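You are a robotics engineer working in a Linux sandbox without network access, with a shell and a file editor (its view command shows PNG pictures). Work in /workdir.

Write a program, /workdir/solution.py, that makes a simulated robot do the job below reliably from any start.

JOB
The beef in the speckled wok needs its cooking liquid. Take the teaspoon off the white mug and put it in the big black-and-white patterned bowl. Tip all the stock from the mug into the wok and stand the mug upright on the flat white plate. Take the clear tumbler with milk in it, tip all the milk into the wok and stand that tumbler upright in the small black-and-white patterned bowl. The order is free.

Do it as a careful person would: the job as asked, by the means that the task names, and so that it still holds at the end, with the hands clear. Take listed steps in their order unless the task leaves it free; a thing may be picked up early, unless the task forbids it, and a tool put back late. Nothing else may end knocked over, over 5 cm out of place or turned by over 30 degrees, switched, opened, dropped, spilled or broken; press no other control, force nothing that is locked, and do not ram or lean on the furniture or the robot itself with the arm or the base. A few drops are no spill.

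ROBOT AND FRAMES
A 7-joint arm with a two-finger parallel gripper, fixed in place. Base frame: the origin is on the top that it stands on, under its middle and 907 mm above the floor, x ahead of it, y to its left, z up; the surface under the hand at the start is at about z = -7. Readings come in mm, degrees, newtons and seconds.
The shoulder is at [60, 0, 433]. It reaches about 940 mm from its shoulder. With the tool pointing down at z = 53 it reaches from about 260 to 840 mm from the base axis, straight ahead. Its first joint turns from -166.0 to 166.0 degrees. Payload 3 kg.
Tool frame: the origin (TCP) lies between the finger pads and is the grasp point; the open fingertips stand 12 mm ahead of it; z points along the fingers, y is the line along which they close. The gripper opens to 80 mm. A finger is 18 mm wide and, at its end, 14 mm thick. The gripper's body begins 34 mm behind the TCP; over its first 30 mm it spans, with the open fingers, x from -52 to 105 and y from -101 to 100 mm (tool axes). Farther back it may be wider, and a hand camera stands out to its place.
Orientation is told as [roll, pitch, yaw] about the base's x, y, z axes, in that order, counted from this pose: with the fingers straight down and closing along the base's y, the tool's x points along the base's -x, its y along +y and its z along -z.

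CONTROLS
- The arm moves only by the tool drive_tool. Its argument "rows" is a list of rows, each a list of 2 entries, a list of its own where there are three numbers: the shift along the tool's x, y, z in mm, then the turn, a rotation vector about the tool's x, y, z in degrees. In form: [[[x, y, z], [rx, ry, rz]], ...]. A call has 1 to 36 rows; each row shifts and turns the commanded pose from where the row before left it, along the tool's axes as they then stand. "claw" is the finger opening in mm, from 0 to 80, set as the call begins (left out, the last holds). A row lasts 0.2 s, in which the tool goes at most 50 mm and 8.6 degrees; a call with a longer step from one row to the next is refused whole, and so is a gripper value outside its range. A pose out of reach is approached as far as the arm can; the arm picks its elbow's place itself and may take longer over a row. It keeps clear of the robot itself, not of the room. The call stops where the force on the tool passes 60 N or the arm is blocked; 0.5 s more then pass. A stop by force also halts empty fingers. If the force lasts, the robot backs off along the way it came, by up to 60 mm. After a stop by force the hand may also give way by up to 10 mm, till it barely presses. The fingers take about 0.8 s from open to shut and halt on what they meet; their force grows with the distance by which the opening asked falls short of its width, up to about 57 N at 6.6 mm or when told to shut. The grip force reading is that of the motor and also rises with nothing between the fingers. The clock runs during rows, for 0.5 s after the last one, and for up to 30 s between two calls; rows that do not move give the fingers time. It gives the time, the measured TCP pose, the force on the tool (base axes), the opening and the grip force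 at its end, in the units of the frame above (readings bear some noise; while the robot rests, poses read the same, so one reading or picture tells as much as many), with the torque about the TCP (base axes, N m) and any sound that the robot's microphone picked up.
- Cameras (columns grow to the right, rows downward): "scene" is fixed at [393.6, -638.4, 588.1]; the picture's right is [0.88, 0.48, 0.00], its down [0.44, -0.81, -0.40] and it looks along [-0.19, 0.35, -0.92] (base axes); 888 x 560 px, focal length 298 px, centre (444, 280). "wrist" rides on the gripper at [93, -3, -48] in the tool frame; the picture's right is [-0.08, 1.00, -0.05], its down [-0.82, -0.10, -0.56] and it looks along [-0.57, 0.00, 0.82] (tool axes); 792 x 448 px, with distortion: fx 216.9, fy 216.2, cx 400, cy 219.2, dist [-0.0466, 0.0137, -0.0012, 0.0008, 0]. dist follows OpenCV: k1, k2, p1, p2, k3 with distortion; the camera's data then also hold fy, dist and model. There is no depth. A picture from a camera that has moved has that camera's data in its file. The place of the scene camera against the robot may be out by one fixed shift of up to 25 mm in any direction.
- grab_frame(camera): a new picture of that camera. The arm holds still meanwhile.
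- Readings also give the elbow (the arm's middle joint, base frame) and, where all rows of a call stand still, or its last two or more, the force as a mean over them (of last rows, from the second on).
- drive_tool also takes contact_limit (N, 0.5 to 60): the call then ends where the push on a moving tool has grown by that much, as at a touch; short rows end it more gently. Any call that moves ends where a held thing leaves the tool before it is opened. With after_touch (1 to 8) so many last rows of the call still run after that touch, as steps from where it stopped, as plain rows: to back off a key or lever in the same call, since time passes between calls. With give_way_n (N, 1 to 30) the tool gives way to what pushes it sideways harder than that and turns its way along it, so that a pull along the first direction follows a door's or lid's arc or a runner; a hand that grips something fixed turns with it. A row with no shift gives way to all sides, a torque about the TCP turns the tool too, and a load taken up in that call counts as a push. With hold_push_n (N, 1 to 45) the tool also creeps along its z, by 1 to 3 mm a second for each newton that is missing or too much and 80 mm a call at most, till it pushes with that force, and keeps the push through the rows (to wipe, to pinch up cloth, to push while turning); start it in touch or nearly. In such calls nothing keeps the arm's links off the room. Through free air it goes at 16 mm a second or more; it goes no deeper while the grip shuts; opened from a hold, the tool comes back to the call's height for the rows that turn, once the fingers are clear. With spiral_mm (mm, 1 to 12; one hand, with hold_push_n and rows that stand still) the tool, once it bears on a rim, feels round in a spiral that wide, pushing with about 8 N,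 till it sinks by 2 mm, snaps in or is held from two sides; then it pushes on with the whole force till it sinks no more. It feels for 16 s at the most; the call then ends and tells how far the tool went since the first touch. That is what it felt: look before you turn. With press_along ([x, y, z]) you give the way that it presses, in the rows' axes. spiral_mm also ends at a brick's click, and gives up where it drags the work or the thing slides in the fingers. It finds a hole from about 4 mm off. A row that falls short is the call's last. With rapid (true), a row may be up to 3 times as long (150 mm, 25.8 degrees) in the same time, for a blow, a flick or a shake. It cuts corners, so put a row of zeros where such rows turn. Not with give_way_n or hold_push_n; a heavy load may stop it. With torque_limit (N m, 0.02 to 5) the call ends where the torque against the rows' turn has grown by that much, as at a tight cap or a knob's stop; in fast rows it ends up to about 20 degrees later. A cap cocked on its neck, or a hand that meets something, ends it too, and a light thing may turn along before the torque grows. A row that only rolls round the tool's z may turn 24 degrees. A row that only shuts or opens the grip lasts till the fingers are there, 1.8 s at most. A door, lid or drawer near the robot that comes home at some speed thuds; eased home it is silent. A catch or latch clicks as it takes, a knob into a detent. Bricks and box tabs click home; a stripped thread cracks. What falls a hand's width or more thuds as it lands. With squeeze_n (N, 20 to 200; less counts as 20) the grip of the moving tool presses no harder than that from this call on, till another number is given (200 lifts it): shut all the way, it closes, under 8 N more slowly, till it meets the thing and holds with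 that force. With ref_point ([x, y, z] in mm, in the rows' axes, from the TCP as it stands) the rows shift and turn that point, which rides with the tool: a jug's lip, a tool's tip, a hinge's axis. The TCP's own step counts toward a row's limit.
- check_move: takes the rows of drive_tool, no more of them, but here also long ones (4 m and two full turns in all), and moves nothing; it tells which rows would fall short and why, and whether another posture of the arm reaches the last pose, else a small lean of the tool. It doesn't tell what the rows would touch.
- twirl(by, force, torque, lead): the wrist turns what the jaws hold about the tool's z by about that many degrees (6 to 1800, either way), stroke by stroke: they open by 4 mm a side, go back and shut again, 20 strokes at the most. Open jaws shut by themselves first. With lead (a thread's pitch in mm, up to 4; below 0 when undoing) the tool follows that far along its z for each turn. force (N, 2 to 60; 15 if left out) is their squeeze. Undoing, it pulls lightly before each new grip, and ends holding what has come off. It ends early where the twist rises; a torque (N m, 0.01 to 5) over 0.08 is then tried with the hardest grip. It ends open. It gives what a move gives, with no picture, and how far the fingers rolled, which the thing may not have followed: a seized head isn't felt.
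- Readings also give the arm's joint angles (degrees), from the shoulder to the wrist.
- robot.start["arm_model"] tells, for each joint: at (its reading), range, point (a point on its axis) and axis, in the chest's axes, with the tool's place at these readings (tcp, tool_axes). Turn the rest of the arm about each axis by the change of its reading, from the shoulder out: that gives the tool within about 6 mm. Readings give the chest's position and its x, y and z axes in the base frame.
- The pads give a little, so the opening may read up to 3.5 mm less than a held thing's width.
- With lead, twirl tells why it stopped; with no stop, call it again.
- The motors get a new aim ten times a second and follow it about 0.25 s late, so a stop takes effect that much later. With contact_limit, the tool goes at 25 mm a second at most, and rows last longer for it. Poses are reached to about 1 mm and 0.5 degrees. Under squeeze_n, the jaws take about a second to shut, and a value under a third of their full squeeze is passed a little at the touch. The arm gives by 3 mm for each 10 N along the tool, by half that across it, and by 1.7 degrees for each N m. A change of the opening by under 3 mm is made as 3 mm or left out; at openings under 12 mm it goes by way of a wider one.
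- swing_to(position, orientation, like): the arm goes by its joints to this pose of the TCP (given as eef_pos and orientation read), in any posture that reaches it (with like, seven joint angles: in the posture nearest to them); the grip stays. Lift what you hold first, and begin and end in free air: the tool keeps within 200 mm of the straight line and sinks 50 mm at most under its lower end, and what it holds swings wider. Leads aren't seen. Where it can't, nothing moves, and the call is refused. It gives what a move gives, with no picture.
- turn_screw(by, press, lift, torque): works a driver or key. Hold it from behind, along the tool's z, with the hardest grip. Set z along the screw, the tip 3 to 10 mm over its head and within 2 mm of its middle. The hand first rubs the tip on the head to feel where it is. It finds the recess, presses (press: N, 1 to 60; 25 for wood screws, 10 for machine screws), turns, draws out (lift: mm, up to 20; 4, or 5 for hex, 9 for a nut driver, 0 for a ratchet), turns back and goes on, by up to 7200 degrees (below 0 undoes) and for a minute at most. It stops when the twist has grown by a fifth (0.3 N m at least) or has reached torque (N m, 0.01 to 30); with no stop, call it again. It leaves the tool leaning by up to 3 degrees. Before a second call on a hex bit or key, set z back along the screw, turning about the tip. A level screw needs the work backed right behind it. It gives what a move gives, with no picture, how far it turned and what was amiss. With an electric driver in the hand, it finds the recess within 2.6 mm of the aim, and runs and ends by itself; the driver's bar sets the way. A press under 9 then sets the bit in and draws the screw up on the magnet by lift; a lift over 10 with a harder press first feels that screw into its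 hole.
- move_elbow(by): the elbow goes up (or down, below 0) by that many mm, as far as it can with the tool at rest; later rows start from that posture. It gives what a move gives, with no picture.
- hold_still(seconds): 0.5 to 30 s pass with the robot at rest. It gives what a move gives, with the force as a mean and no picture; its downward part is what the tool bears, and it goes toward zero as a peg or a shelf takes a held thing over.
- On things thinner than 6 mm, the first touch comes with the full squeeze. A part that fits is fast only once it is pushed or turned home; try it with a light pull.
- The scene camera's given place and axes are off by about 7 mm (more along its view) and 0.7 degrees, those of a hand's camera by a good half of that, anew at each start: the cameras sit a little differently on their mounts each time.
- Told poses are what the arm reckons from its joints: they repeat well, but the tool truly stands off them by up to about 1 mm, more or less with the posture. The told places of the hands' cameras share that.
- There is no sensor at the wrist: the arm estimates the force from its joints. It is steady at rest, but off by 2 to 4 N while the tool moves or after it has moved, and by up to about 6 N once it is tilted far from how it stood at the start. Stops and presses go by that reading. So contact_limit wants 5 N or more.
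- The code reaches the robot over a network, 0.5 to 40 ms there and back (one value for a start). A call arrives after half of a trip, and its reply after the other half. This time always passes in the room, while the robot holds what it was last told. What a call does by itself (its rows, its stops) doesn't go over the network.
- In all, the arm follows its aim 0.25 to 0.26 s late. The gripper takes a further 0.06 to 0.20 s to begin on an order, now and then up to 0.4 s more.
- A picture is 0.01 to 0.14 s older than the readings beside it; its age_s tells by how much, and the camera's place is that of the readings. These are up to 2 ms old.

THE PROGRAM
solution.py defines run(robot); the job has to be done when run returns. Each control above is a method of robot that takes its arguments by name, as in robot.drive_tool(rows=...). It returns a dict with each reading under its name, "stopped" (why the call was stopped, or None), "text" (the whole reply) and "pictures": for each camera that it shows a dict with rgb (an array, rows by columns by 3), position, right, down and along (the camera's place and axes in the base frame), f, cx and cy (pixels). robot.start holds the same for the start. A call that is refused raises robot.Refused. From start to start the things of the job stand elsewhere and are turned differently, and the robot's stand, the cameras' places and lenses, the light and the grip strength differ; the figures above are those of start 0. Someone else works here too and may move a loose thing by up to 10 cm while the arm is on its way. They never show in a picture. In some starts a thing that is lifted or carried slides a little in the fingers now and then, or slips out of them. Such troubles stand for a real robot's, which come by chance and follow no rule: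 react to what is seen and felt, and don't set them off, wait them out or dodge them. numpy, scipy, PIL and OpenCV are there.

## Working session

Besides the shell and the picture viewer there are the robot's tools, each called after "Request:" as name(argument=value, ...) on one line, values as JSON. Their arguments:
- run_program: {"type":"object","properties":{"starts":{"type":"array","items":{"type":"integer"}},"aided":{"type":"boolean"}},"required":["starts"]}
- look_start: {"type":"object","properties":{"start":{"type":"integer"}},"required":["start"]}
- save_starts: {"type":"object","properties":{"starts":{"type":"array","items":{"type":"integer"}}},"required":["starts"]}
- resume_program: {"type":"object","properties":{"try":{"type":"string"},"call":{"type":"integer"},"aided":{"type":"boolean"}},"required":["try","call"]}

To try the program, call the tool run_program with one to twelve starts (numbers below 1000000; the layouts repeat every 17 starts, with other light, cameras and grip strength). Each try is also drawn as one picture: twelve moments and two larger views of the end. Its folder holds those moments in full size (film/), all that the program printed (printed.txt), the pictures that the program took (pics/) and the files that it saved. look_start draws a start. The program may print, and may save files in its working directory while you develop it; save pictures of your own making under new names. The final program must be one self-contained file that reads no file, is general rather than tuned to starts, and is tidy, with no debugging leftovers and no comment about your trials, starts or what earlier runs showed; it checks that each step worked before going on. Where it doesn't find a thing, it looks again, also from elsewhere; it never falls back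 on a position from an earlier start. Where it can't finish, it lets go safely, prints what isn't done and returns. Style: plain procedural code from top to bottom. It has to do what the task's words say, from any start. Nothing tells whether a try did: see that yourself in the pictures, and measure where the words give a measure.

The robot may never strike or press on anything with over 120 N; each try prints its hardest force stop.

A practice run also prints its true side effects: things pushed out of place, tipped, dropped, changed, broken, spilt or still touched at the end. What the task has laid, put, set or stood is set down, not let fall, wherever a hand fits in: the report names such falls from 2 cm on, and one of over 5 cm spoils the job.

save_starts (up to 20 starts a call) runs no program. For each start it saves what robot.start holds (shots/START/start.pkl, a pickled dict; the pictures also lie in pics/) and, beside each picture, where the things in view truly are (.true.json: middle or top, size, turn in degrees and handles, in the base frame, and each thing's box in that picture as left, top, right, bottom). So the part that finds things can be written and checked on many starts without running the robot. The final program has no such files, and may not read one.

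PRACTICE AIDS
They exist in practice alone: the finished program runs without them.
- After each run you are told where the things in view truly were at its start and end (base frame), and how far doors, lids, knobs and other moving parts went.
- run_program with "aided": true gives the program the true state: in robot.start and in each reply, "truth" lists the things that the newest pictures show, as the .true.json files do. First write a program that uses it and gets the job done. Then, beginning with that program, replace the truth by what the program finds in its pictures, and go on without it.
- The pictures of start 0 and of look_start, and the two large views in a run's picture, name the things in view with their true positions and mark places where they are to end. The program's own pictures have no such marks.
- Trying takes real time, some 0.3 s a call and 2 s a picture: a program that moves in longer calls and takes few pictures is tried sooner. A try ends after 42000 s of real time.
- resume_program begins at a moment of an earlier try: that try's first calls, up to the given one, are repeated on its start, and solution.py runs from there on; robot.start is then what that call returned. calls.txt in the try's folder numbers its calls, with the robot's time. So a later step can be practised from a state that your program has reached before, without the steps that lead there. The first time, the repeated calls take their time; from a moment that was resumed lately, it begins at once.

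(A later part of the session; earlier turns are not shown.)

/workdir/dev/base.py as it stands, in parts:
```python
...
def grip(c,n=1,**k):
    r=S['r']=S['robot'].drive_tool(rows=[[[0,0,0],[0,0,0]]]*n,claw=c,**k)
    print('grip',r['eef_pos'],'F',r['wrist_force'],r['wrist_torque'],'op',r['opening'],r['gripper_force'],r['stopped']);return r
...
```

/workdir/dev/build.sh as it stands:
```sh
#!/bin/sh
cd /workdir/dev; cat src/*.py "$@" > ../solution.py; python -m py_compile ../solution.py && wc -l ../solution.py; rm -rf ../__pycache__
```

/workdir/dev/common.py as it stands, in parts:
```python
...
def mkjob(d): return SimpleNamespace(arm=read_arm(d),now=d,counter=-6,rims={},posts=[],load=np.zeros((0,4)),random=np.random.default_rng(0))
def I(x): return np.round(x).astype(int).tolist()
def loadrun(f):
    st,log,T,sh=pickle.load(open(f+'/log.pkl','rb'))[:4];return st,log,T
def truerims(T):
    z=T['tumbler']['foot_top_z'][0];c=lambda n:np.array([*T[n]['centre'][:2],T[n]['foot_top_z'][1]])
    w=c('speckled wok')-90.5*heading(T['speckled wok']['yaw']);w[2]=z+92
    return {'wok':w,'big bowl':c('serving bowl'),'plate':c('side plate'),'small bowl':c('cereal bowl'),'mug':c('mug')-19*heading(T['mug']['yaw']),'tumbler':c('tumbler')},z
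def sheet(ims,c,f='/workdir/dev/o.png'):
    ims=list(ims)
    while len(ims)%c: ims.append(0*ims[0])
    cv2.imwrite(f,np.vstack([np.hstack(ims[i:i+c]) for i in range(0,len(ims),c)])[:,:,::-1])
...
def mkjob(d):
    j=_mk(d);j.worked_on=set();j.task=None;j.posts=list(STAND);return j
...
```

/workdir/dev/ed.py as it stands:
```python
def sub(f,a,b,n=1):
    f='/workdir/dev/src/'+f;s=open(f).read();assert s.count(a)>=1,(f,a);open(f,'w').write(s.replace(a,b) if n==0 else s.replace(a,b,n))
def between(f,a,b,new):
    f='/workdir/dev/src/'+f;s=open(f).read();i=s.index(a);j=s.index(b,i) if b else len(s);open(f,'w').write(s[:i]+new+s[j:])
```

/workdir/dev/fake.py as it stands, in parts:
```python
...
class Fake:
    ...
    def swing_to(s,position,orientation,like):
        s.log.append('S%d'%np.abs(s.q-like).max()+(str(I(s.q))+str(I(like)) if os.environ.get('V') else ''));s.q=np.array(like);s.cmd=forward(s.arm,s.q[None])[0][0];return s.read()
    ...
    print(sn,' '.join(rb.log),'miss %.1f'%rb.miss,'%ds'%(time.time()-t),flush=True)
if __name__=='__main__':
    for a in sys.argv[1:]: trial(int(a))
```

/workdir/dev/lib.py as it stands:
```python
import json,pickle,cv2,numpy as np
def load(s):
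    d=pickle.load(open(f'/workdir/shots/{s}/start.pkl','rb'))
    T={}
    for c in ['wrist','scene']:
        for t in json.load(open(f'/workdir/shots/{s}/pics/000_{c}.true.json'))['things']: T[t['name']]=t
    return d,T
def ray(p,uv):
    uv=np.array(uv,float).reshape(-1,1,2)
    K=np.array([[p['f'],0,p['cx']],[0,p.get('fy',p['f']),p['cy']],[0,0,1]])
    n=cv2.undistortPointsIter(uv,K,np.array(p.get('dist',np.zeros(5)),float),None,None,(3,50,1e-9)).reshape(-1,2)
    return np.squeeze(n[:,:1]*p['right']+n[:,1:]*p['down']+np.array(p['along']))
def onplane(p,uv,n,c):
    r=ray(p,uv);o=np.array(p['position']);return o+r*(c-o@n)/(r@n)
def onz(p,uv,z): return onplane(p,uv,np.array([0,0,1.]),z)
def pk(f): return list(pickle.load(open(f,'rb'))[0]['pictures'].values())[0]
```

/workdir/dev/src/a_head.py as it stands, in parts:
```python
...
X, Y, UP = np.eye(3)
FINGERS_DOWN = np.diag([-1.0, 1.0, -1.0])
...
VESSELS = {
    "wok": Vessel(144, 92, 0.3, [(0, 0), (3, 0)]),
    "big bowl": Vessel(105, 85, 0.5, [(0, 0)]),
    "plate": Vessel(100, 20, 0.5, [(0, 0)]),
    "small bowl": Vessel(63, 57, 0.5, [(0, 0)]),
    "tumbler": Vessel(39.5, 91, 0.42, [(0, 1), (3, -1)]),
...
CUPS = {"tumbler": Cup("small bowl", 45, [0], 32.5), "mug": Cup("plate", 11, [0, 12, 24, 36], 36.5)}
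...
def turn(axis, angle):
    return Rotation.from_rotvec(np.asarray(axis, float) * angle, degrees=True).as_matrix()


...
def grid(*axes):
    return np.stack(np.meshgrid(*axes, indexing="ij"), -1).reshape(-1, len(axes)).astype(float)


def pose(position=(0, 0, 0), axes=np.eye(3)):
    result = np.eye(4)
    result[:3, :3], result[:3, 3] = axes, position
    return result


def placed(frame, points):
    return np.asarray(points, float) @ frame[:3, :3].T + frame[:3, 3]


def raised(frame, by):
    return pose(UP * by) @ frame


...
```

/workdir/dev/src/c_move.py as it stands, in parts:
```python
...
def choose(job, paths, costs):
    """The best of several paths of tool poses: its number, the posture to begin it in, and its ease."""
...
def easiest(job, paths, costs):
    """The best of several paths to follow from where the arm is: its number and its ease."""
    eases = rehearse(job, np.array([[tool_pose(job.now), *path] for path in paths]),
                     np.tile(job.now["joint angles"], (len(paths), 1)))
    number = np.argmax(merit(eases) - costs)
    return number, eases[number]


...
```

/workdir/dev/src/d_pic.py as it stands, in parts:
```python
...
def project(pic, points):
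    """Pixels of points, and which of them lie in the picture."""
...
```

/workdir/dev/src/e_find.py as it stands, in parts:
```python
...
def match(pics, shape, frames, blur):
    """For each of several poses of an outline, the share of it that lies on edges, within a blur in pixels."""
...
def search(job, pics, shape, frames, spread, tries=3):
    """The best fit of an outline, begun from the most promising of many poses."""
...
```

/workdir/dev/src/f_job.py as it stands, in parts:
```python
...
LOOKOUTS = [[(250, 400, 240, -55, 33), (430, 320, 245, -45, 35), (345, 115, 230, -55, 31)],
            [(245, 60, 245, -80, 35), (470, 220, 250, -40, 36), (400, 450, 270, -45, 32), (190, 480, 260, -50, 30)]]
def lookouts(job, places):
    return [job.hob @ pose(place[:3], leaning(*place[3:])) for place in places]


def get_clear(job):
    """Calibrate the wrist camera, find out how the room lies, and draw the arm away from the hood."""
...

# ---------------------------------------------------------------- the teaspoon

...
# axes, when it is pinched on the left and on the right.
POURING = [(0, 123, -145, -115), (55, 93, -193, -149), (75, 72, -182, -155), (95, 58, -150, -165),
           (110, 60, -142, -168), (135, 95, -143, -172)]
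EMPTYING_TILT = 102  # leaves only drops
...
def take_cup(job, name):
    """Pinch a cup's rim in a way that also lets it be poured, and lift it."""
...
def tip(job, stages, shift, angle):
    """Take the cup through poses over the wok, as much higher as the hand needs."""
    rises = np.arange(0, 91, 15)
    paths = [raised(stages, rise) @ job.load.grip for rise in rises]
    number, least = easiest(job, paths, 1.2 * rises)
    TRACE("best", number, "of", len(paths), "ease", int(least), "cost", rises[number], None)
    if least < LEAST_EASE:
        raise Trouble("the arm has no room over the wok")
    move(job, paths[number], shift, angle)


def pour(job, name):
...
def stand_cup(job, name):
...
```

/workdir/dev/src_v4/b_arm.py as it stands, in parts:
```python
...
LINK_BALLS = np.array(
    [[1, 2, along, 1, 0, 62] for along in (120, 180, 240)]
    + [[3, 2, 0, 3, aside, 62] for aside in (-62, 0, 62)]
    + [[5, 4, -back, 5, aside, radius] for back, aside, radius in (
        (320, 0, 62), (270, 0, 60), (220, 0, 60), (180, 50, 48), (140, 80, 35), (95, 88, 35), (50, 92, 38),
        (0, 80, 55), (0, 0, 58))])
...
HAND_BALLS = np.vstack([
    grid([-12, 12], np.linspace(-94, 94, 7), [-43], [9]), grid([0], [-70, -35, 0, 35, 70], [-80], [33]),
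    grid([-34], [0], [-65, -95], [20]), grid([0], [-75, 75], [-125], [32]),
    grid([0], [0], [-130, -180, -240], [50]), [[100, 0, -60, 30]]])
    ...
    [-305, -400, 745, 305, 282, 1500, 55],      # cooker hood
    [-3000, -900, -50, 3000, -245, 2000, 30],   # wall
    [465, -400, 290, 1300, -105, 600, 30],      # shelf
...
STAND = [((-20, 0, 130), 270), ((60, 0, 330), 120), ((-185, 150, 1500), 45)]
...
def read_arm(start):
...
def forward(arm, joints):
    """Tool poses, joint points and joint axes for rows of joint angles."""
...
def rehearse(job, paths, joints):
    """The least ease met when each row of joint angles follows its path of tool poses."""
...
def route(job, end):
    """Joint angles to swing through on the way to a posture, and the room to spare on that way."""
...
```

View /workdir/dev/o.png

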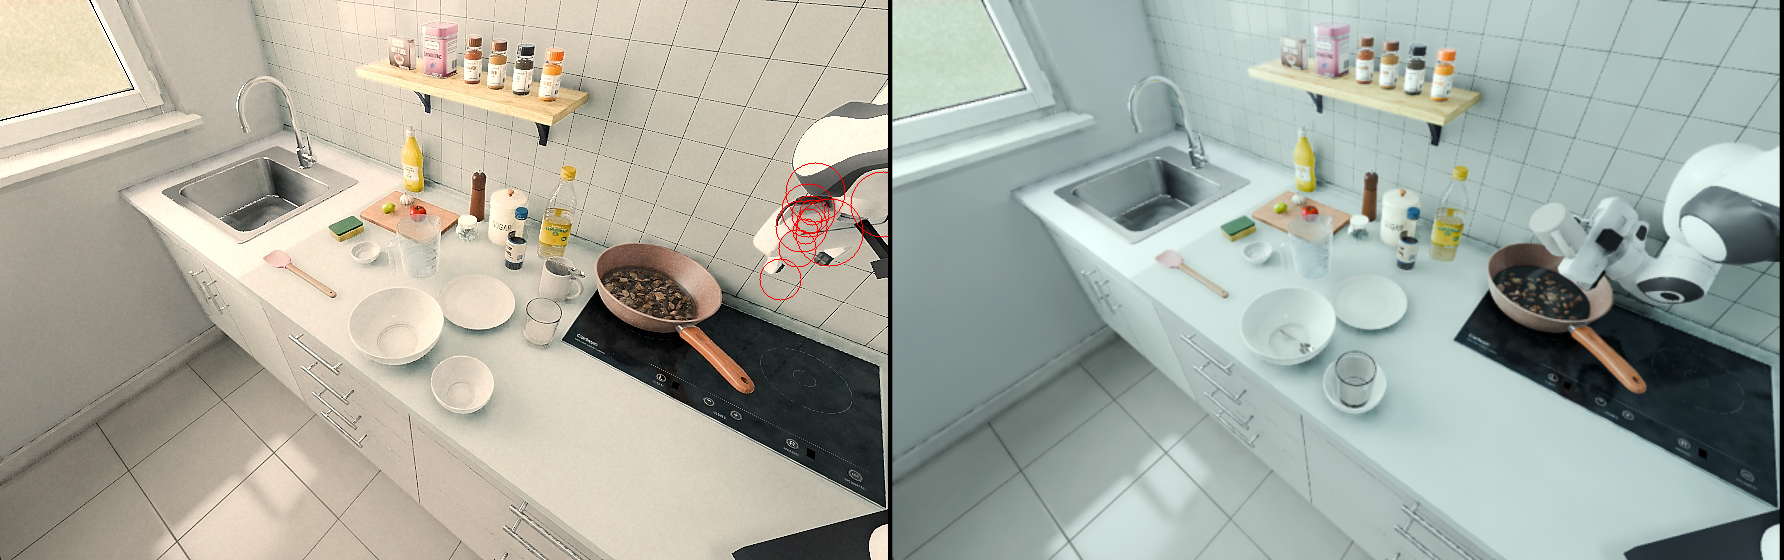

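```bash
cd /workdir/dev; grep -E "^13[25]\.[05] " ../runs/042_start112/trace.txt | cut -c1-200; cat > t53.py <<'E'
from common import *
import re
rows=[]
for f in sorted(glob.glob('/workdir/runs/0[2-4]*_start*')):
    if not os.path.exists(f+'/log.pkl'): continue
    try: st,log,T=loadrun(f)
    except Exception: continue
    if not all(k in T for k in('left zone key','minus key','top hob unit pan drawer','tumbler')): continue
    A=np.array([T[k]['centre'][:2] for k in('left zone key','minus key','top hob unit pan drawer')]);B=np.array([[82,151],[-13.5,150.5],[119,292]])
    a,b=(A-A.mean(0))@[1,1j],(B-B.mean(0))@[1,1j];yaw=np.degrees(np.angle((a*b.conj()).sum()));R=turn(UP,yaw)
    hob=pose(np.r_[A.mean(0),T['tumbler']['foot_top_z'][0]*0-6]-R@np.r_[B.mean(0),0],R);np.save(f+'/truehob.npy',hob)
    arm=read_arm(st);best=None
    for l in open(f+'/trace.txt'):
        m=re.match(r'(\S+) .*q\[(.*?)\] F\[(.*?)\]',l)
        if not m: continue
        q=np.array(m[2].split(),float)
        Q=[q]+([np.array([15.5, 66.7, -36.9, 106.7, 147.1, 136.7, -185.4])] if f.endswith('042_start112') and m[1]=='132.5' else [])
        for i,q in enumerate(Q):
            tool,points,axes=forward(arm,q[None]);joint, first, along, second, aside, radii = LINK_BALLS.T
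            c=placed(np.linalg.inv(hob),points[0,joint]+axes[0,first]*along[:,None]+axes[0,second]*aside[:,None])
            k=(c[:,1]-radii).argmin();r=(int(c[k,1]-radii[k]),f.split('/')[-1],m[1],int(k),I(c[k]),I(q),I(np.array(m[3].split(),float)@R))
            if i: print('BLOCKED',r)
            elif best is None or r<best: best=r
    rows.append(best)
for r in sorted(rows)[:16]: print(*r)
E
timeout 570 python t53.py; python -c "
import json;print(json.load(open('kitchen.json')))" | cut -c1-1500
```

```text
132.5 drive rows=8 [683.8  -8.5 240.8] q[  17   65  -38  111  148  135 -185] F[-3.5  2.7 -6.4] op 6.1/54.5  
135.0 hold_ seconds=2 [683.8  -8.3 240.7] q[  17   65  -38  111  148  135 -185] F[-3.5  2.6 -6.4] op 6.2/55.2  
BLOCKED (-204, '042_start112', '132.5', 13, [-37, -150, 248], [16, 67, -37, 107, 147, 137, -185], [-1, 4, -6])
-197 042_start112 80.0 13 [-41, -143, 264] [17, 64, -38, 110, 147, 135, -185] [-2, 4, -7]
-195 042_start116 138.1 13 [-55, -141, 245] [-43, 70, -37, 99, 144, 138, -180] [0, 2, -3]
-189 040_start101 71.5 13 [-91, -134, 266] [-80, 69, -36, 94, 143, 133, -180] [-1, -2, -9]
-187 033_start59 71.3 13 [-27, -132, 319] [-12, 72, -57, 115, 137, 135, -193] [-1, -2, -2]
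-186 042_start118 141.0 13 [-96, -131, 262] [-80, 69, -36, 95, 143, 132, -179] [1, -3, -7]
-183 020_start39 106.4 13 [-45, -128, 317] [-68, 70, -49, 98, 132, 127, -191] [0, -3, -4]
-182 020_start31 119.3 13 [-3, -127, 333] [-27, 70, -54, 105, 137, 125, -188] [2, 6, -1]
-179 024_start42 99.9 13 [-37, -125, 318] [-11, 72, -57, 117, 142, 135, -191] [0, 0, -4]
-176 033_start1064 72.4 13 [7, -122, 327] [35, 71, -56, 113, 146, 125, -188] [2, 0, -3]
-176 034_start1068 85.2 13 [-1, -121, 331] [-26, 70, -54, 106, 138, 125, -188] [-2, 2, -2]
-174 020_start29 64.9 13 [4, -119, 329] [-26, 69, -51, 102, 138, 123, -189] [-1, -3, -4]
-174 025_start48 151.8 13 [-7, -120, 325] [-26, 71, -54, 106, 141, 127, -187] [0, 5, 1]
-172 034_start1051 136.6 13 [-7, -117, 330] [-25, 71, -55, 107, 141, 126, -187] [2, -3, 4]
-172 034_start1053 73.9 13 [-36, -117, 330] [-66, 69, -50, 99, 135, 121, -188] [2, -3, -6]
-172 040_start1060 74.6 13 [-87, -117, 263] [-32, 68, -40, 104, 144, 137, -182] [5, 0, -1]
-170 025_start44 160.8 13 [6, -115, 325] [36, 71, -56, 114, 148, 125, -187] [-4, -3, -4]
{'0': [-45.0, [-66.0, -504.0, -2.0]], '1': [39.0, [516.0, -108.0, -2.0]], '2': [-37.5, [-6.0, -498.0, -2.0]], '3': [-1.5, [450.0, -408.0, -2.0]], '4': [-43.5, [-30.0, -474.0, -2.0]], '5': [-40.5, [-30.0, -528.0, -2.0]], '6': [0.0, [348.0, -426.0, -2.0]], '7': [-6.0, [318.0, -462.0, -2.0]], '8': [1.5, [330.0, -390.0, -2.0]], '9': [-43.5, [-48.0, -492.0, -2.0]], '10': [43.5, [516.0, -84.0, -2.0]], '11': [-39.0, [6.0, -528.0, -2.0]], '12': [-4.5, [276.0, -492.0, -2.0]], '13': [-43.5, [-72.0, -552.0, -2.0]], '14': [-9.0, [246.0, -456.0, -2.0]], '15': [-6.0, [330.0, -438.0, -2.0]], '16': [-39.0, [-30.0, -570.0, -2.0]], '17': [-45.0, [-54.0, -528.0, -2.0]], '18': [40.5, [504.0, -138.0, -2.0]], '19': [-37.5, [-18.0, -492.0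, -2.0]]}
```

```bash
cd /workdir/dev; cat > t54.py <<'E'
from common import *
ims=[]
for run,idx in(('042_start112',[21,'s']),('042_start116',[21,'w']),('042_start118',[21,'w'])):
    f='/workdir/runs/'+run;st,log,T=loadrun(f);hob=np.load(f+'/truehob.npy');hob[2,3]=T['side plate']['foot_top_z'][0]
    for i in idx:
        p=st['pictures']['scene'] if i=='s' else st['pictures']['wrist'] if i=='w' else log[i]
        im=p['rgb'].copy()
        for y,c in((-185,(0,255,0)),(-215,(0,0,255)),(-245,(255,0,0))):
            uv,ok=project(p,placed(hob,grid(range(-400,600,25),[y],[0])))
            for x in uv[ok]: cv2.circle(im,tuple(I(x)),1,c,-1)
        ims.append(cv2.resize(im,(792,448)))
sheet(ims,2)
E
python t54.py
```

```text
(no output)
```

View /workdir/dev/o.png

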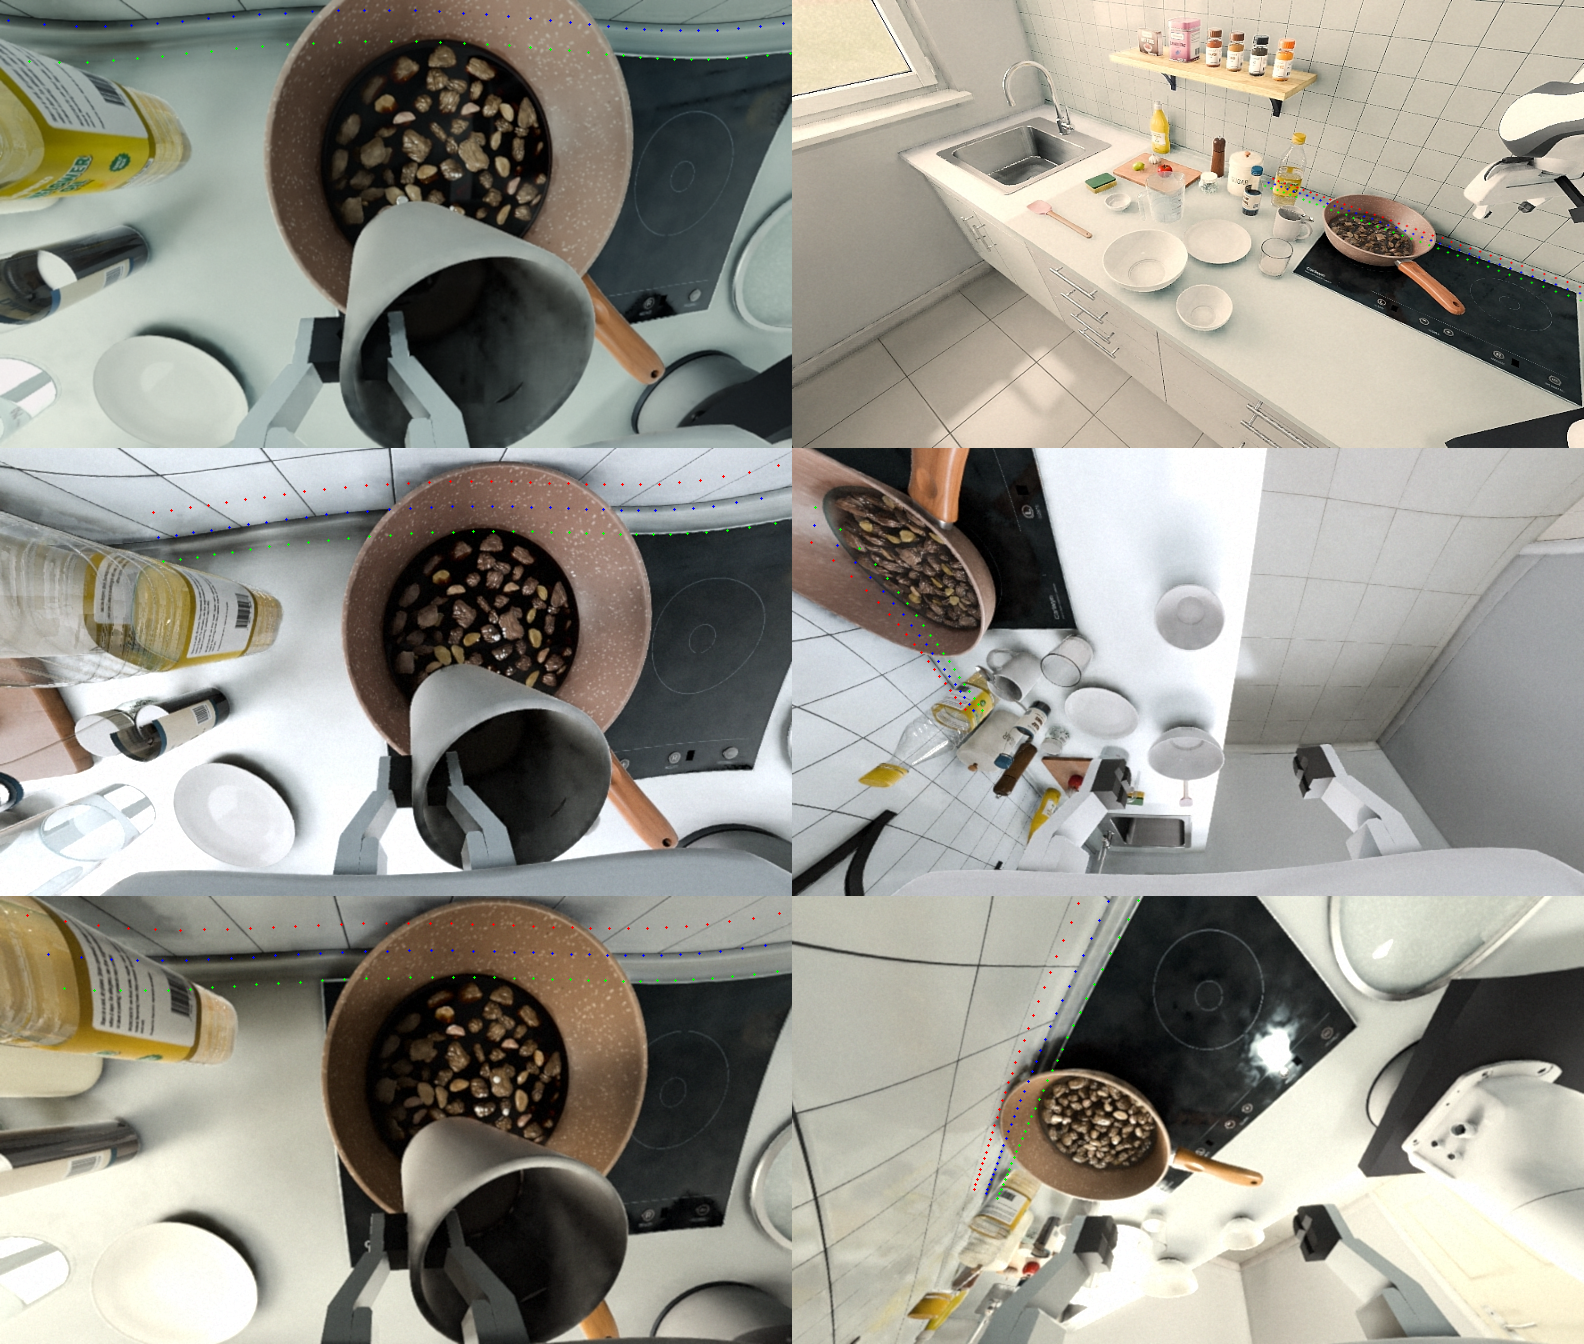

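```bash
cd /workdir/dev; rm -rf src_v5; cp -r src src_v5; cat ed.py; ls ../shots | wc -l; python - <<'E'
import re
def rep(f,a,b):
    s=open('src/'+f).read();assert s.count(a)==1,(f,a,s.count(a));open('src/'+f,'w').write(s.replace(a,b))
rep('b_arm.py',"3000, -245, 2000, 30],","3000, -205, 2000, 30],")
rep('f_job.py','''    """Take the cup through poses over the wok, as much higher as the hand needs."""
    rises = np.arange(0, 91, 15)
    paths = [raised(stages, rise) @ job.load.grip for rise in rises]
    number, least = easiest(job, paths, 1.2 * rises)
    TRACE("best", number, "of", len(paths), "ease", int(least), "cost", rises[number], None)
''','''    """Take the cup through poses over the wok, raised and turned round its middle as far as the arm needs."""
    centre, options = job.rims["wok"].centre, grid(range(0, 91, 15), range(-20, 6, 5))
    paths = [pose(centre + UP * rise, turn(UP, veer)) @ pose(-centre) @ stages @ job.load.grip
             for rise, veer in options]
    number, least = easiest(job, paths, np.abs(options) @ [1.2, 0.4])
    TRACE("best", number, "of", len(paths), "ease", int(least), "cost", options[number], None)
''')
E
cat > fake2.py <<'E'
import common
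from common import *
from fake import Fake
from multiprocessing import Pool
G=vars(common)
def trial(f):
    st,log,T=loadrun(f);T=log[2]['truth']
    try: R,z=truerims(T)
    except KeyError: return None
    rb=Fake(st);job=mkjob(st);job.robot=rb;job.hob=np.load(f+'/truehob.npy');job.counter=job.hob[2,3]=z;job.load=None;job.emptied=set();job.settled=set()
    job.rims={n:SimpleNamespace(centre=c.copy(),radius=VESSELS[n].radius) for n,c in R.items()};job.handle=T['mug']['yaw']
    job.task='teaspoon';rb.q=choose(job,[lookouts(job,LOOKOUTS[0])],[0])[1];rb.cmd=forward(rb.arm,rb.q[None])[0][0];job.now=rb.read()
    W=[0];J=[99]
    rd=rb.read
    def read(stop=None):
        tool,points,axes=forward(rb.arm,rb.q[None]);joint, first, along, second, aside, radii = LINK_BALLS.T
        c=placed(np.linalg.inv(job.hob),np.vstack([points[0,joint]+axes[0,first]*along[:,None]+axes[0,second]*aside[:,None],placed(tool[0],HAND_BALLS[:,:3])]))
        W.append((c[:,1]-np.r_[radii,HAND_BALLS[:,3]]).min());J.append(np.minimum(rb.q-rb.arm.low,rb.arm.high-rb.q).min());return rd(stop)
    rb.read=read
    def TRACE(*a):
        if a[0]=='best': rb.log.append('e%d%s'%(a[5],str(I(a[7])).replace(' ','') if np.any(a[7]) and np.ndim(a[7]) else ''))
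    G.update(look=lambda job:None,drift_of=lambda *a:0,TRACE=TRACE,look_at_load=lambda *a,**k:None,find_rim=lambda *a,**k:True)
    if os.environ.get('POUR'): G['POURING']=eval(os.environ['POUR'])
    t=time.process_time()
    try:
        for n in CUPS:
            job.task=n;take_cup(job,n);rb.log.append('|%s'%'RL'[int(job.load.grip[1,3]>0)]);pour(job,n);rb.log.append('|');stand_cup(job,n);rb.log.append('||')
    except Trouble as e: rb.log.append('!!'+str(e))
    return '%s wall %d j %d %s %ds'%(f[14:],min(W),min(J),' '.join(x for x in rb.log if x[0]!='E'),time.process_time()-t)
if __name__=='__main__':
    F=[os.path.dirname(f) for f in sorted(glob.glob('/workdir/runs/0*/truehob.npy'))][-int(sys.argv[1]):]
    for r in Pool(6).imap(trial,F):
        if r: print(r,flush=True)
E
nproc; OMP_NUM_THREADS=1 timeout 570 python fake2.py 24
```

```text
def sub(f,a,b,n=1):
    f='/workdir/dev/src/'+f;s=open(f).read();assert s.count(a)>=1,(f,a);open(f,'w').write(s.replace(a,b) if n==0 else s.replace(a,b,n))
def between(f,a,b,new):
    f='/workdir/dev/src/'+f;s=open(f).read();i=s.index(a);j=s.index(b,i) if b else len(s);open(f,'w').write(s[:i]+new+s[j:])
180
2
025_start46 wall -169 j 9 e25 |L e25 e19 e12[0,-5] e5[0,-5] e10[0,-5] | e20 || e2 |L e8[0,5] e19[0,5] e9 e5[0,-5] e9 | e19 || 1s
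025_start48 wall -175 j 7 e25 |L e25 e19 e0[0,-5] e0[0,-10] e0[0,-5] | e19 || e-2 |L e1[0,5] e19[0,5] e2[0,-5] e1[0,-10] e2[0,-5] | e20 || 1s
025_start49 wall -173 j 8 e25 |L e25 e19 e11[0,-5] e2[0,-5] e7[0,-5] | e20 || e5 |L e8[0,5] e19[0,5] e10 e1 e6 | e13 || 1s
025_start50 wall -174 j 9 e22 |L e25 e18 e0[0,-10] e0[0,-10] e0[0,-10] | e20 || e1 S67 |L e6[0,5] e18[0,5] e2[0,-5] e3[0,-10] e2[0,-5] | e17 || 1s
026_start52 wall -179 j 6 e25 |L e25 e19 e5[0,-5] e-5 e0 | e20 || e9 |L e15[0,5] e18[0,5] e5 e-2 e2 | e11 || 1s
026_start53 wall -165 j 11 e25 |L e25 e19 e16[0,-5] e8[0,-5] e13[0,-5] | e19 || e0 |L e6[0,5] e20[0,5] e13 e8[0,-5] e13 | e16 || 1s
026_start57 wall -167 j 7 e16 |L e25 e18 e14[0,-5] e7[0,-5] e12[0,-5] | e20 || e7 |L e6 e19 e11 e10[0,-5] e11 | e0 || 1s
026_start58 wall -170 j 5 e24 |L e25 e20 e13 e4 e10 | e20 || e2 |L e7[0,5] e20[0,5] e9 e-1 e3 | e18 || 1s
027_start54 wall -170 j 9 e25 |L e25 e19 e9 e7[0,-5] e12[0,-5] | e19 || e3 S55 |L e9[0,5] e19[0,5] e9 e4 e9 | e20 || 1s
027_start59 wall -171 j 9 e25 |L e25 e18 e9 e5[0,-5] e9 | e20 || e14 |L e17[0,5] e19[0,5] e3 e3 e4 | e16 || 1s
027_start63 wall -169 j 9 e25 |L e25 e19 e12[0,-5] e5[0,-5] e10[0,-5] | e20 || e2 |L e8[0,5] e19[0,5] e9 e5[0,-5] e9 | e20 || 1s
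033_start1064 wall -178 j 0 e25 |L e25 e18 e2[0,-5] e-17[0,-5] e-8 | e19 || e7 |L e13[0,5] e19[0,5] e0 e-14[0,-5] e-5 | e16 || 1s
033_start1069 wall -174 j 7 e25 |L e25 e19 e10[0,-5] e1[0,-5] e5 | e20 || e5 |L e8[0,5] e18[0,5] e9 e0 e5 | e17 || 1s
033_start59 wall -171 j 9 e25 |L e25 e18 e9 e5[0,-5] e9 | e20 || e14 |L e17[0,5] e19[0,5] e3 e3 e4 | e16 || 1s
034_start1016 wall -170 j 8 e21 |L e25 e18 e8[0,-5] e7[0,-10] e8[0,-5] | e19 || e0 S58 |L e8[0,5] e19[0,5] e10[0,-5] e4[0,-5] e8[0,-5] | e12 || 1s
034_start1019 wall -174 j 9 e22 |L e25 e18 e0[0,-10] e0[0,-10] e0[0,-10] | e20 || e1 S67 |L e6[0,5] e18[0,5] e2[0,-5] e3[0,-10] e2[0,-5] | e17 || 1s
034_start1051 wall -175 j 7 e25 |L e25 e19 e0[0,-5] e0[0,-10] e0[0,-5] | e19 || e-2 |L e1[0,5] e19[0,5] e2[0,-5] e1[0,-10] e2[0,-5] | e19 || 1s
034_start1053 wall -174 j 9 e22 |L e25 e18 e0[0,-10] e0[0,-10] e0[0,-10] | e20 || e1 S67 |L e6[0,5] e18[0,5] e2[0,-5] e3[0,-10] e2[0,-5] | e17 || 1s
034_start1068 wall -175 j 7 e25 |L e25 e19 e0[0,-5] e0[0,-10] e0[0,-5] | e19 || e-2 |L e1[0,5] e19[0,5] e2[0,-5] e1[0,-10] e2[0,-5] | e19 || 1s
040_start101 wall -174 j 9 e22 |L e25 e18 e0[0,-10] e0[0,-10] e0[0,-10] | e20 || e1 S67 |L e6[0,5] e18[0,5] e2[0,-5] e3[0,-10] e2[0,-5] | e16 || 1s
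040_start1060 wall -167 j 6 e16 |L e25 e18 e14[0,-5] e7[0,-5] e12[0,-5] | e20 || e7 |L e7 e19 e11 e10[0,-5] e11 | e0 || 1s
042_start112 wall -178 j 0 e25 |L e25 e18 e2[0,-5] e-17[0,-5] e-8 | e19 || e7 |L e13[0,5] e19[0,5] e0 e-14[0,-5] e-5 | e16 || 1s
042_start116 wall -175 j 7 e25 |L e25 e20 e0[0,-5] e0[0,-10] e0[0,-5] | e19 || e-2 |L e1[0,5] e20[0,5] e2[0,-5] e1[0,-10] e2[0,-5] | e19 || 1s
042_start118 wall -174 j 9 e22 |L e25 e18 e0[0,-10] e0[0,-10] e0[0,-10] | e20 || e1 S67 |L e6[0,5] e18[0,5] e2[0,-5] e3[0,-10] e2[0,-5] | e17 || 1s
```

```bash
cd /workdir/dev; python - <<'E'
from ed import *
between('f_job.py','    """Take the cup through poses over the wok','    TRACE("best", number, "of", len(paths), "ease", int(least), "cost", options','''    """Take the cup through poses over the wok, as much higher and farther from the wall as the arm needs."""
    offsets = grid([0], range(0, 31, 10), range(0, 91, 15))
    paths = [pose(job.hob[:3, :3] @ offset) @ stages @ job.load.grip for offset in offsets]
    number, least = easiest(job, paths, offsets @ [0, 1.1, 1.2])
''')
sub('f_job.py','"cost", options[number]','"cost", offsets[number][1:]')
E
OMP_NUM_THREADS=1 timeout 570 python fake2.py 60 | awk '!s[$3$5$9$10]++'
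```

```text
020_start28 wall -175 j 11 e25 |L e25 e20 e9[10,0] e0[10,0] e-2 | e19 || e16 |L e16 e20 e5 e3[10,0] e5 | e11 || 1s
020_start29 wall -170 j 11 e25 |L e25 e19 e4 e4[10,0] e4 | e20 || e2 |L e2 e20 e9 e8[10,0] e9 | e12 || 1s
020_start31 wall -176 j 12 e25 |L e25 e19 e1[10,0] e-2[20,0] e-2[10,0] | e19 || e-2 |L e0 e19 e7[10,0] e5[20,0] e6[10,0] | e15 || 1s
020_start32 wall -174 j 9 e25 |L e25 e19 e6 e5[10,0] e5 | e20 || e5 |L e6 e18 e9 e0 e5 | e12 || 1s
020_start35 wall -177 j 4 e25 |L e25 e19 e3 e3[10,0] e3 | e19 || e9 |L e11 e19 e3 e-6 e0 | e8 || 1s
020_start37 wall -173 j 8 e25 |L e25 e19 e9 e1 e4 | e18 || e3 S38 S68 |L e10 e19 e8 e3 e8 | e15 || 2s
020_start39 wall -173 j 0 e22 |L e25 e18 e9 e1 e3 | e20 || e-1 S58 |L e7 e19 e15 e3 e8 | e2 S20 S51 || 3s
021_start11 wall -175 j 11 e25 |L e25 e18 e9[10,0] e0[10,0] e-1 | e19 || e16 |L e20 e20 e5 e3[10,0] e5 | e12 || 1s
021_start6 wall -175 j 11 e16 |L e25 e18 e5 e3[10,0] e3 | e19 || e9 |L e10 e19 e11 e0 e5 | e14 || 1s
021_start7 wall -170 j 0 e24 |L e25 e19 e13 e4 e10 | e20 || e2 |L e4 e19 e8 e-5 e0 | e0 || 1s
021_start8 wall -171 j 6 e25 |L e25 e19 e9 e6[10,0] e6 | e19 || e14 |L e15 e19 e1 e0 e2 | e16 || 1s
024_start41 wall -170 j 0 e24 |L e25 e20 e13 e4 e10 | e20 || e2 |L e4 e19 e8 e-5 e0 | e2 || 1s
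025_start44 wall -176 j 1 e25 |L e25 e18 e4[10,0] e-1[20,0] e3[10,0] | e19 || e7 |L e7 e19 e0 e-12[10,0] e-5 | e15 || 1s
025_start45 wall -175 j 10 e25 |L e25 e20 e9[10,0] e0[10,0] e-2 | e19 || e16 |L e20 e19 e5 e3[10,0] e5 | e12 || 1s
025_start49 wall -176 j 9 e25 |L e25 e19 e7 e-1 e0 | e20 || e5 |L e6 e19 e9 e1 e6 | e12 || 1s
025_start50 wall -173 j 12 e22 |L e25 e18 e1[10,0] e1[20,0] e1[10,0] | e20 || e1 S67 |L e2 e19 e6[10,0] e5[20,0] e6[10,0] | e15 || 1s
026_start53 wall -175 j 12 e25 |L e25 e19 e8 e0 e3 | e19 || e0 |L e3 e19 e13 e2 e7 | e16 || 1s
027_start59 wall -171 j 6 e25 |L e25 e18 e9 e6[10,0] e6 | e20 || e14 |L e15 e18 e1 e0 e2 | e16 || 1s
033_start1069 wall -174 j 8 e25 |L e25 e19 e6 e6[10,0] e6 | e20 || e5 |L e6 e18 e9 e0 e5 | e12 || 1s
034_start1016 wall -175 j 7 e21 |L e25 e18 e0 e0[10,0] e0 | e19 || e0 S51 |L e9 e18 e5 e3[10,0] e5 | e11 || 1s
042_start116 wall -176 j 12 e25 |L e25 e20 e1[10,0] e-2[20,0] e-2[10,0] | e19 || e-2 |L e0 e19 e7[10,0] e5[20,0] e6[10,0] | e15 || 1s
```

```bash
cd /workdir/dev; cat > t55.py <<'E'
from fake2 import *
import re
F=[os.path.dirname(f) for f in sorted(glob.glob('/workdir/runs/0*/truehob.npy'))]
F=list({int(re.search(r'start(\d+)',f)[1])%17:f for f in F[-70:]}.values())
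print(len(F))
for a,b,c,d,e,t in [(-145,-193,-150,-142,-143,135),(-140,-188,-150,-142,-143,135),(-140,-188,-150,-140,-139,135),(-138,-188,-150,-140,-140,132)]:
    os.environ['POUR']=str([(0,123,a,-115),(55,93,b,-149),(75,72,-182,-155),(95,58,c,-165),(110,60,d,-168),(t,95,e,-172)])
    with Pool(2) as p: R=[r for r in p.map(trial,F) if r]
    E=[[int(x) for x in re.findall(r' e(-?\d+)',r)] for r in R]
    print((a,b,c,d,e,t),'wall',min(int(r.split()[2]) for r in R),'j',sorted(int(r.split()[4]) for r in R)[:5],'min ease',np.min([e for e in E if len(e)==14],0),'trouble',sum('!!' in r for r in R),'swings',sum(r.count(' S') for r in R),'shift30',sum('[30' in r for r in R),flush=True)
E
OMP_NUM_THREADS=1 timeout 570 python t55.py
```

```text
14
(-145, -193, -150, -142, -143, 135) wall -177 j [0, 0, 1, 4, 6] min ease [ 16  25  18   0  -2  -2  19  -2   0  18   0 -12  -5   1] trouble 0 swings 5 shift30 0
(-140, -188, -150, -142, -143, 135) wall -177 j [0, 0, 3, 7, 8] min ease [16 25 18  0 -1 -2 19 -1  0 18  0 -8 -1 -2] trouble 0 swings 0 shift30 1
(-140, -188, -150, -140, -139, 135) wall -181 j [0, 0, 5, 8, 8] min ease [16 25 18  0 -6 -7 19 -1  0 18  0 -2 -2 -2] trouble 0 swings 0 shift30 6
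(-138, -188, -150, -140, -140, 132) wall -177 j [0, 0, 5, 8, 8] min ease [16 25 18  0 -2  0 19  0  0 18  0 -2 -1 -2] trouble 0 swings 0 shift30 3
```

```bash
cd /workdir/dev; python - <<'E'
from ed import *
sub('f_job.py','(0, 123, -145, -115), (55, 93, -193, -149)','(0, 123, -140, -115), (55, 93, -188, -149)')
sub('f_job.py','(110, 60, -142, -168), (135, 95, -143, -172)','(110, 60, -141, -168), (135, 95, -141, -172)')
E
cat > t56.py <<'E'
import common
from common import *
from fake import Fake
st,log,T=loadrun('/workdir/runs/042_start118')
for c in('wrist','scene'):
    im=cv2.imread(f'/workdir/runs/041_start118/pics/000_{c}.png')[:,:,::-1].copy();print(np.abs(im.astype(int)-st['pictures'][c]['rgb']).mean());st['pictures'][c]['rgb']=im
    j=json.load(open(f'/workdir/runs/041_start118/pics/000_{c}.json'));st['pictures'][c].update({k:np.array(v) if isinstance(v,list) else v for k,v in j.items() if k in st['pictures'][c]})
rb=Fake(st);job=mkjob(st);job.robot=rb;job.load=None;job.emptied=set();job.camera_shift=np.zeros(3)
get_clear(job);print(I(rb.q));job.now['opening']=80;job.task='teaspoon'
job.posts=STAND+[(placed(job.hob,[400,200,130]),420)]
end=choose(job,[lookouts(job,LOOKOUTS[0])],[0])[1]
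for k in range(4):
    stops,s=route(job,end);print([I(x) for x in stops],s,[I(t[:3,3]) for t in forward(job.arm,np.array(stops))[0]])
    track=forward(job.arm,np.linspace(rb.q,stops[0],12))[0];print('  rehearse',rehearse(job,track[None],rb.q[None]))
E
python t56.py
```

```text
0.22945695797258298
0.013760859073359073
[-3, -58, -99, 126, -50, 65, -76]
[[47, -66, -102, 166, -50, 6, -76], [95, -66, -102, 166, -50, 6, -76], [111, -34, -86, 166, -50, 22, -76], [28, 40, -63, 140, 24, 8, -131]] -1.14025464046739 [[454, -87, 315], [389, 235, 315], [289, 260, 233], [438, -388, 234]]
  rehearse [8.]
[[45, -66, -100, 164, -50, 9, -76], [93, -66, -100, 164, -50, 9, -76], [109, -34, -84, 152, -13, 16, -103], [28, 40, -63, 140, 24, 8, -131]] -2.6899899793864677 [[460, -109, 321], [409, 224, 321], [448, 286, 325], [438, -388, 234]]
  rehearse [11.]
[[45, -70, -98, 165, -50, 11, -76], [93, -70, -98, 165, -50, 11, -76], [109, -38, -90, 165, -50, 20, -76], [101, -22, -82, 152, -13, 16, -103], [28, 40, -63, 140, 24, 8, -131]] 1.4269302295186463 [[463, -94, 344], [400, 237, 344], [317, 259, 244], [483, 216, 303], [438, -388, 234]]
  rehearse [9.]
[[46, -67, -102, 161, -50, 6, -76], [94, -67, -102, 161, -50, 6, -76], [110, -35, -86, 150, -13, 15, -103], [28, 40, -63, 140, 24, 8, -131]] 2.5560964643072595 [[471, -147, 320], [444, 208, 320], [467, 281, 328], [438, -388, 234]]
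  rehearse [19.]
```

```bash
cd /workdir/dev; cat > x4.py <<'E'

def TRACE(*a): pass
def run(robot):
    np.set_printoptions(precision=0,suppress=True)
    job=SimpleNamespace(robot=robot,arm=read_arm(robot.start),now=robot.start)
    def go(end):
        t=forward(job.arm,end[None])[0][0]
        angles = Rotation.from_matrix(t[:3, :3] @ FINGERS_DOWN).as_euler("xyz", degrees=True)
        try:
            job.now = robot.swing_to(position=t[:3, 3].tolist(), orientation=angles.tolist(), like=end.tolist())
            print('ok ',end,'->',np.array(job.now['joint angles']),job.now['stopped']);return True
        except robot.Refused as e: print('ref',end,e)
    for end in ([47, -66, -102, 166, -50, 6, -76], [95, -66, -102, 166, -50, 6, -76], [111, -34, -86, 166, -50, 22, -76]):
        end=np.array(end,float)
        for k in range(3):
            q=np.array(job.now['joint angles'])
            if go(end): break
            if not (go((q+end)/2) or go((3*q+end)/4)): break
E
./build.sh x4.py
```

```text
1223 ../solution.py
```

Request:
resume_program(try="041_start118", call=1)

```text
start 118: the program ran to its end; ended at 13 s after 13 calls; force stops 0; side effects: none; picture: runs/047_start118/film.png
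truly, at the start (base frame, mm): teaspoon middle [312.0, -777.0, 98.0], turned 133.0 degrees; serving bowl middle [713.0, -593.0, 40.0], turned 136.0 degrees; mug middle [300.0, -763.0, 45.0], turned 133.0 degrees; speckled wok middle [72.0, -573.0, 55.0], turned 74.0 degrees; side plate middle [502.0, -722.0, 7.0], turned 156.0 degrees; tumbler middle [401.0, -600.0, 43.0], turned 144.0 degrees; cereal bowl middle [448.0, -348.0, 26.0], turned -34.0 degrees; beef chunk middle [-37.0, -614.0, 30.0], turned -133.0 degrees; beef chunk middle [-20.0, -609.0, 20.0], turned 94.0 degrees; garlic slice middle [-28.0, -631.0, 29.0], turned 66.0 degrees; shallot slice middle [29.0, -589.0, 30.0], turned -177.0 degrees; beef chunk middle [27.0, -570.0, 24.0], turned 157.0 degrees; beef chunk middle [-3.0, -599.0, 22.0], turned -155.0 degrees; garlic slice middle [18.0, -609.0, 30.0], turned 60.0 degrees; garlic slice middle [0.0, -629.0, 30.0], turned -164.0 degrees; beef chunk middle [48.0, -565.0, 24.0], turned 122.0 degrees
truly, at the end (base frame, mm): teaspoon middle [312.0, -777.0, 98.0], turned 133.0 degrees; serving bowl middle [713.0, -593.0, 40.0], turned 136.0 degrees; mug middle [300.0, -763.0, 45.0], turned 133.0 degrees; speckled wok middle [72.0, -573.0, 55.0], turned 74.0 degrees; side plate middle [502.0, -722.0, 7.0], turned 156.0 degrees; tumbler middle [401.0, -600.0, 43.0], turned 144.0 degrees; cereal bowl middle [448.0, -348.0, 26.0], turned -34.0 degrees
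truly, parts that move: left zone key slides from 0 (shut) to 2 (open) mm: -0 at the start, -0 to -0 on the way, -0 at the end; minus key slides from 0 (shut) to 2 (open) mm: -0 at the start, -0 to -0 on the way, -0 at the end; plus key slides from 0 (shut) to 2 (open) mm: -0 at the start, -0 to -0 on the way, -0 at the end; top hob unit pan drawer slides from 0 (shut) to 475 (open) mm: 0 at the start, 0 to 0 on the way, 0 at the end
ref [  47.  -66. -102.  166.  -50.    6.  -76.] it found no way there; nothing moved
ok  [  22.  -62. -101.  146.  -50.   35.  -76.] -> [  22.  -61. -101.  146.  -49.   35.  -76.] None
ref [  47.  -66. -102.  166.  -50.    6.  -76.] it found no way there; nothing moved
ok  [  34.  -64. -101.  156.  -50.   20.  -76.] -> [  34.  -63. -101.  156.  -49.   20.  -77.] None
ref [  47.  -66. -102.  166.  -50.    6.  -76.] it found no way there; nothing moved
ok  [  41.  -65. -102.  161.  -49.   13.  -76.] -> [  41.  -65. -102.  161.  -50.   14.  -76.] None
ref [  95.  -66. -102.  166.  -50.    6.  -76.] it found no way there; nothing moved
ok  [  68.  -65. -102.  164.  -50.   10.  -76.] -> [  68.  -65. -102.  164.  -50.   10.  -75.] None
ref [  95.  -66. -102.  166.  -50.    6.  -76.] it found no way there; nothing moved
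ok  [  81.  -66. -102.  165.  -50.    8.  -76.] -> [  82.  -65. -102.  165.  -51.    8.  -75.] None
ref [  95.  -66. -102.  166.  -50.    6.  -76.] it found no way there; nothing moved
ok  [  88.  -66. -102.  165.  -50.    7.  -76.] -> [  88.  -66. -102.  165.  -51.    7.  -75.] None
ok  [111. -34. -86. 166. -50.  22. -76.] -> [111. -33. -85. 166. -49.  21. -77.] None
```

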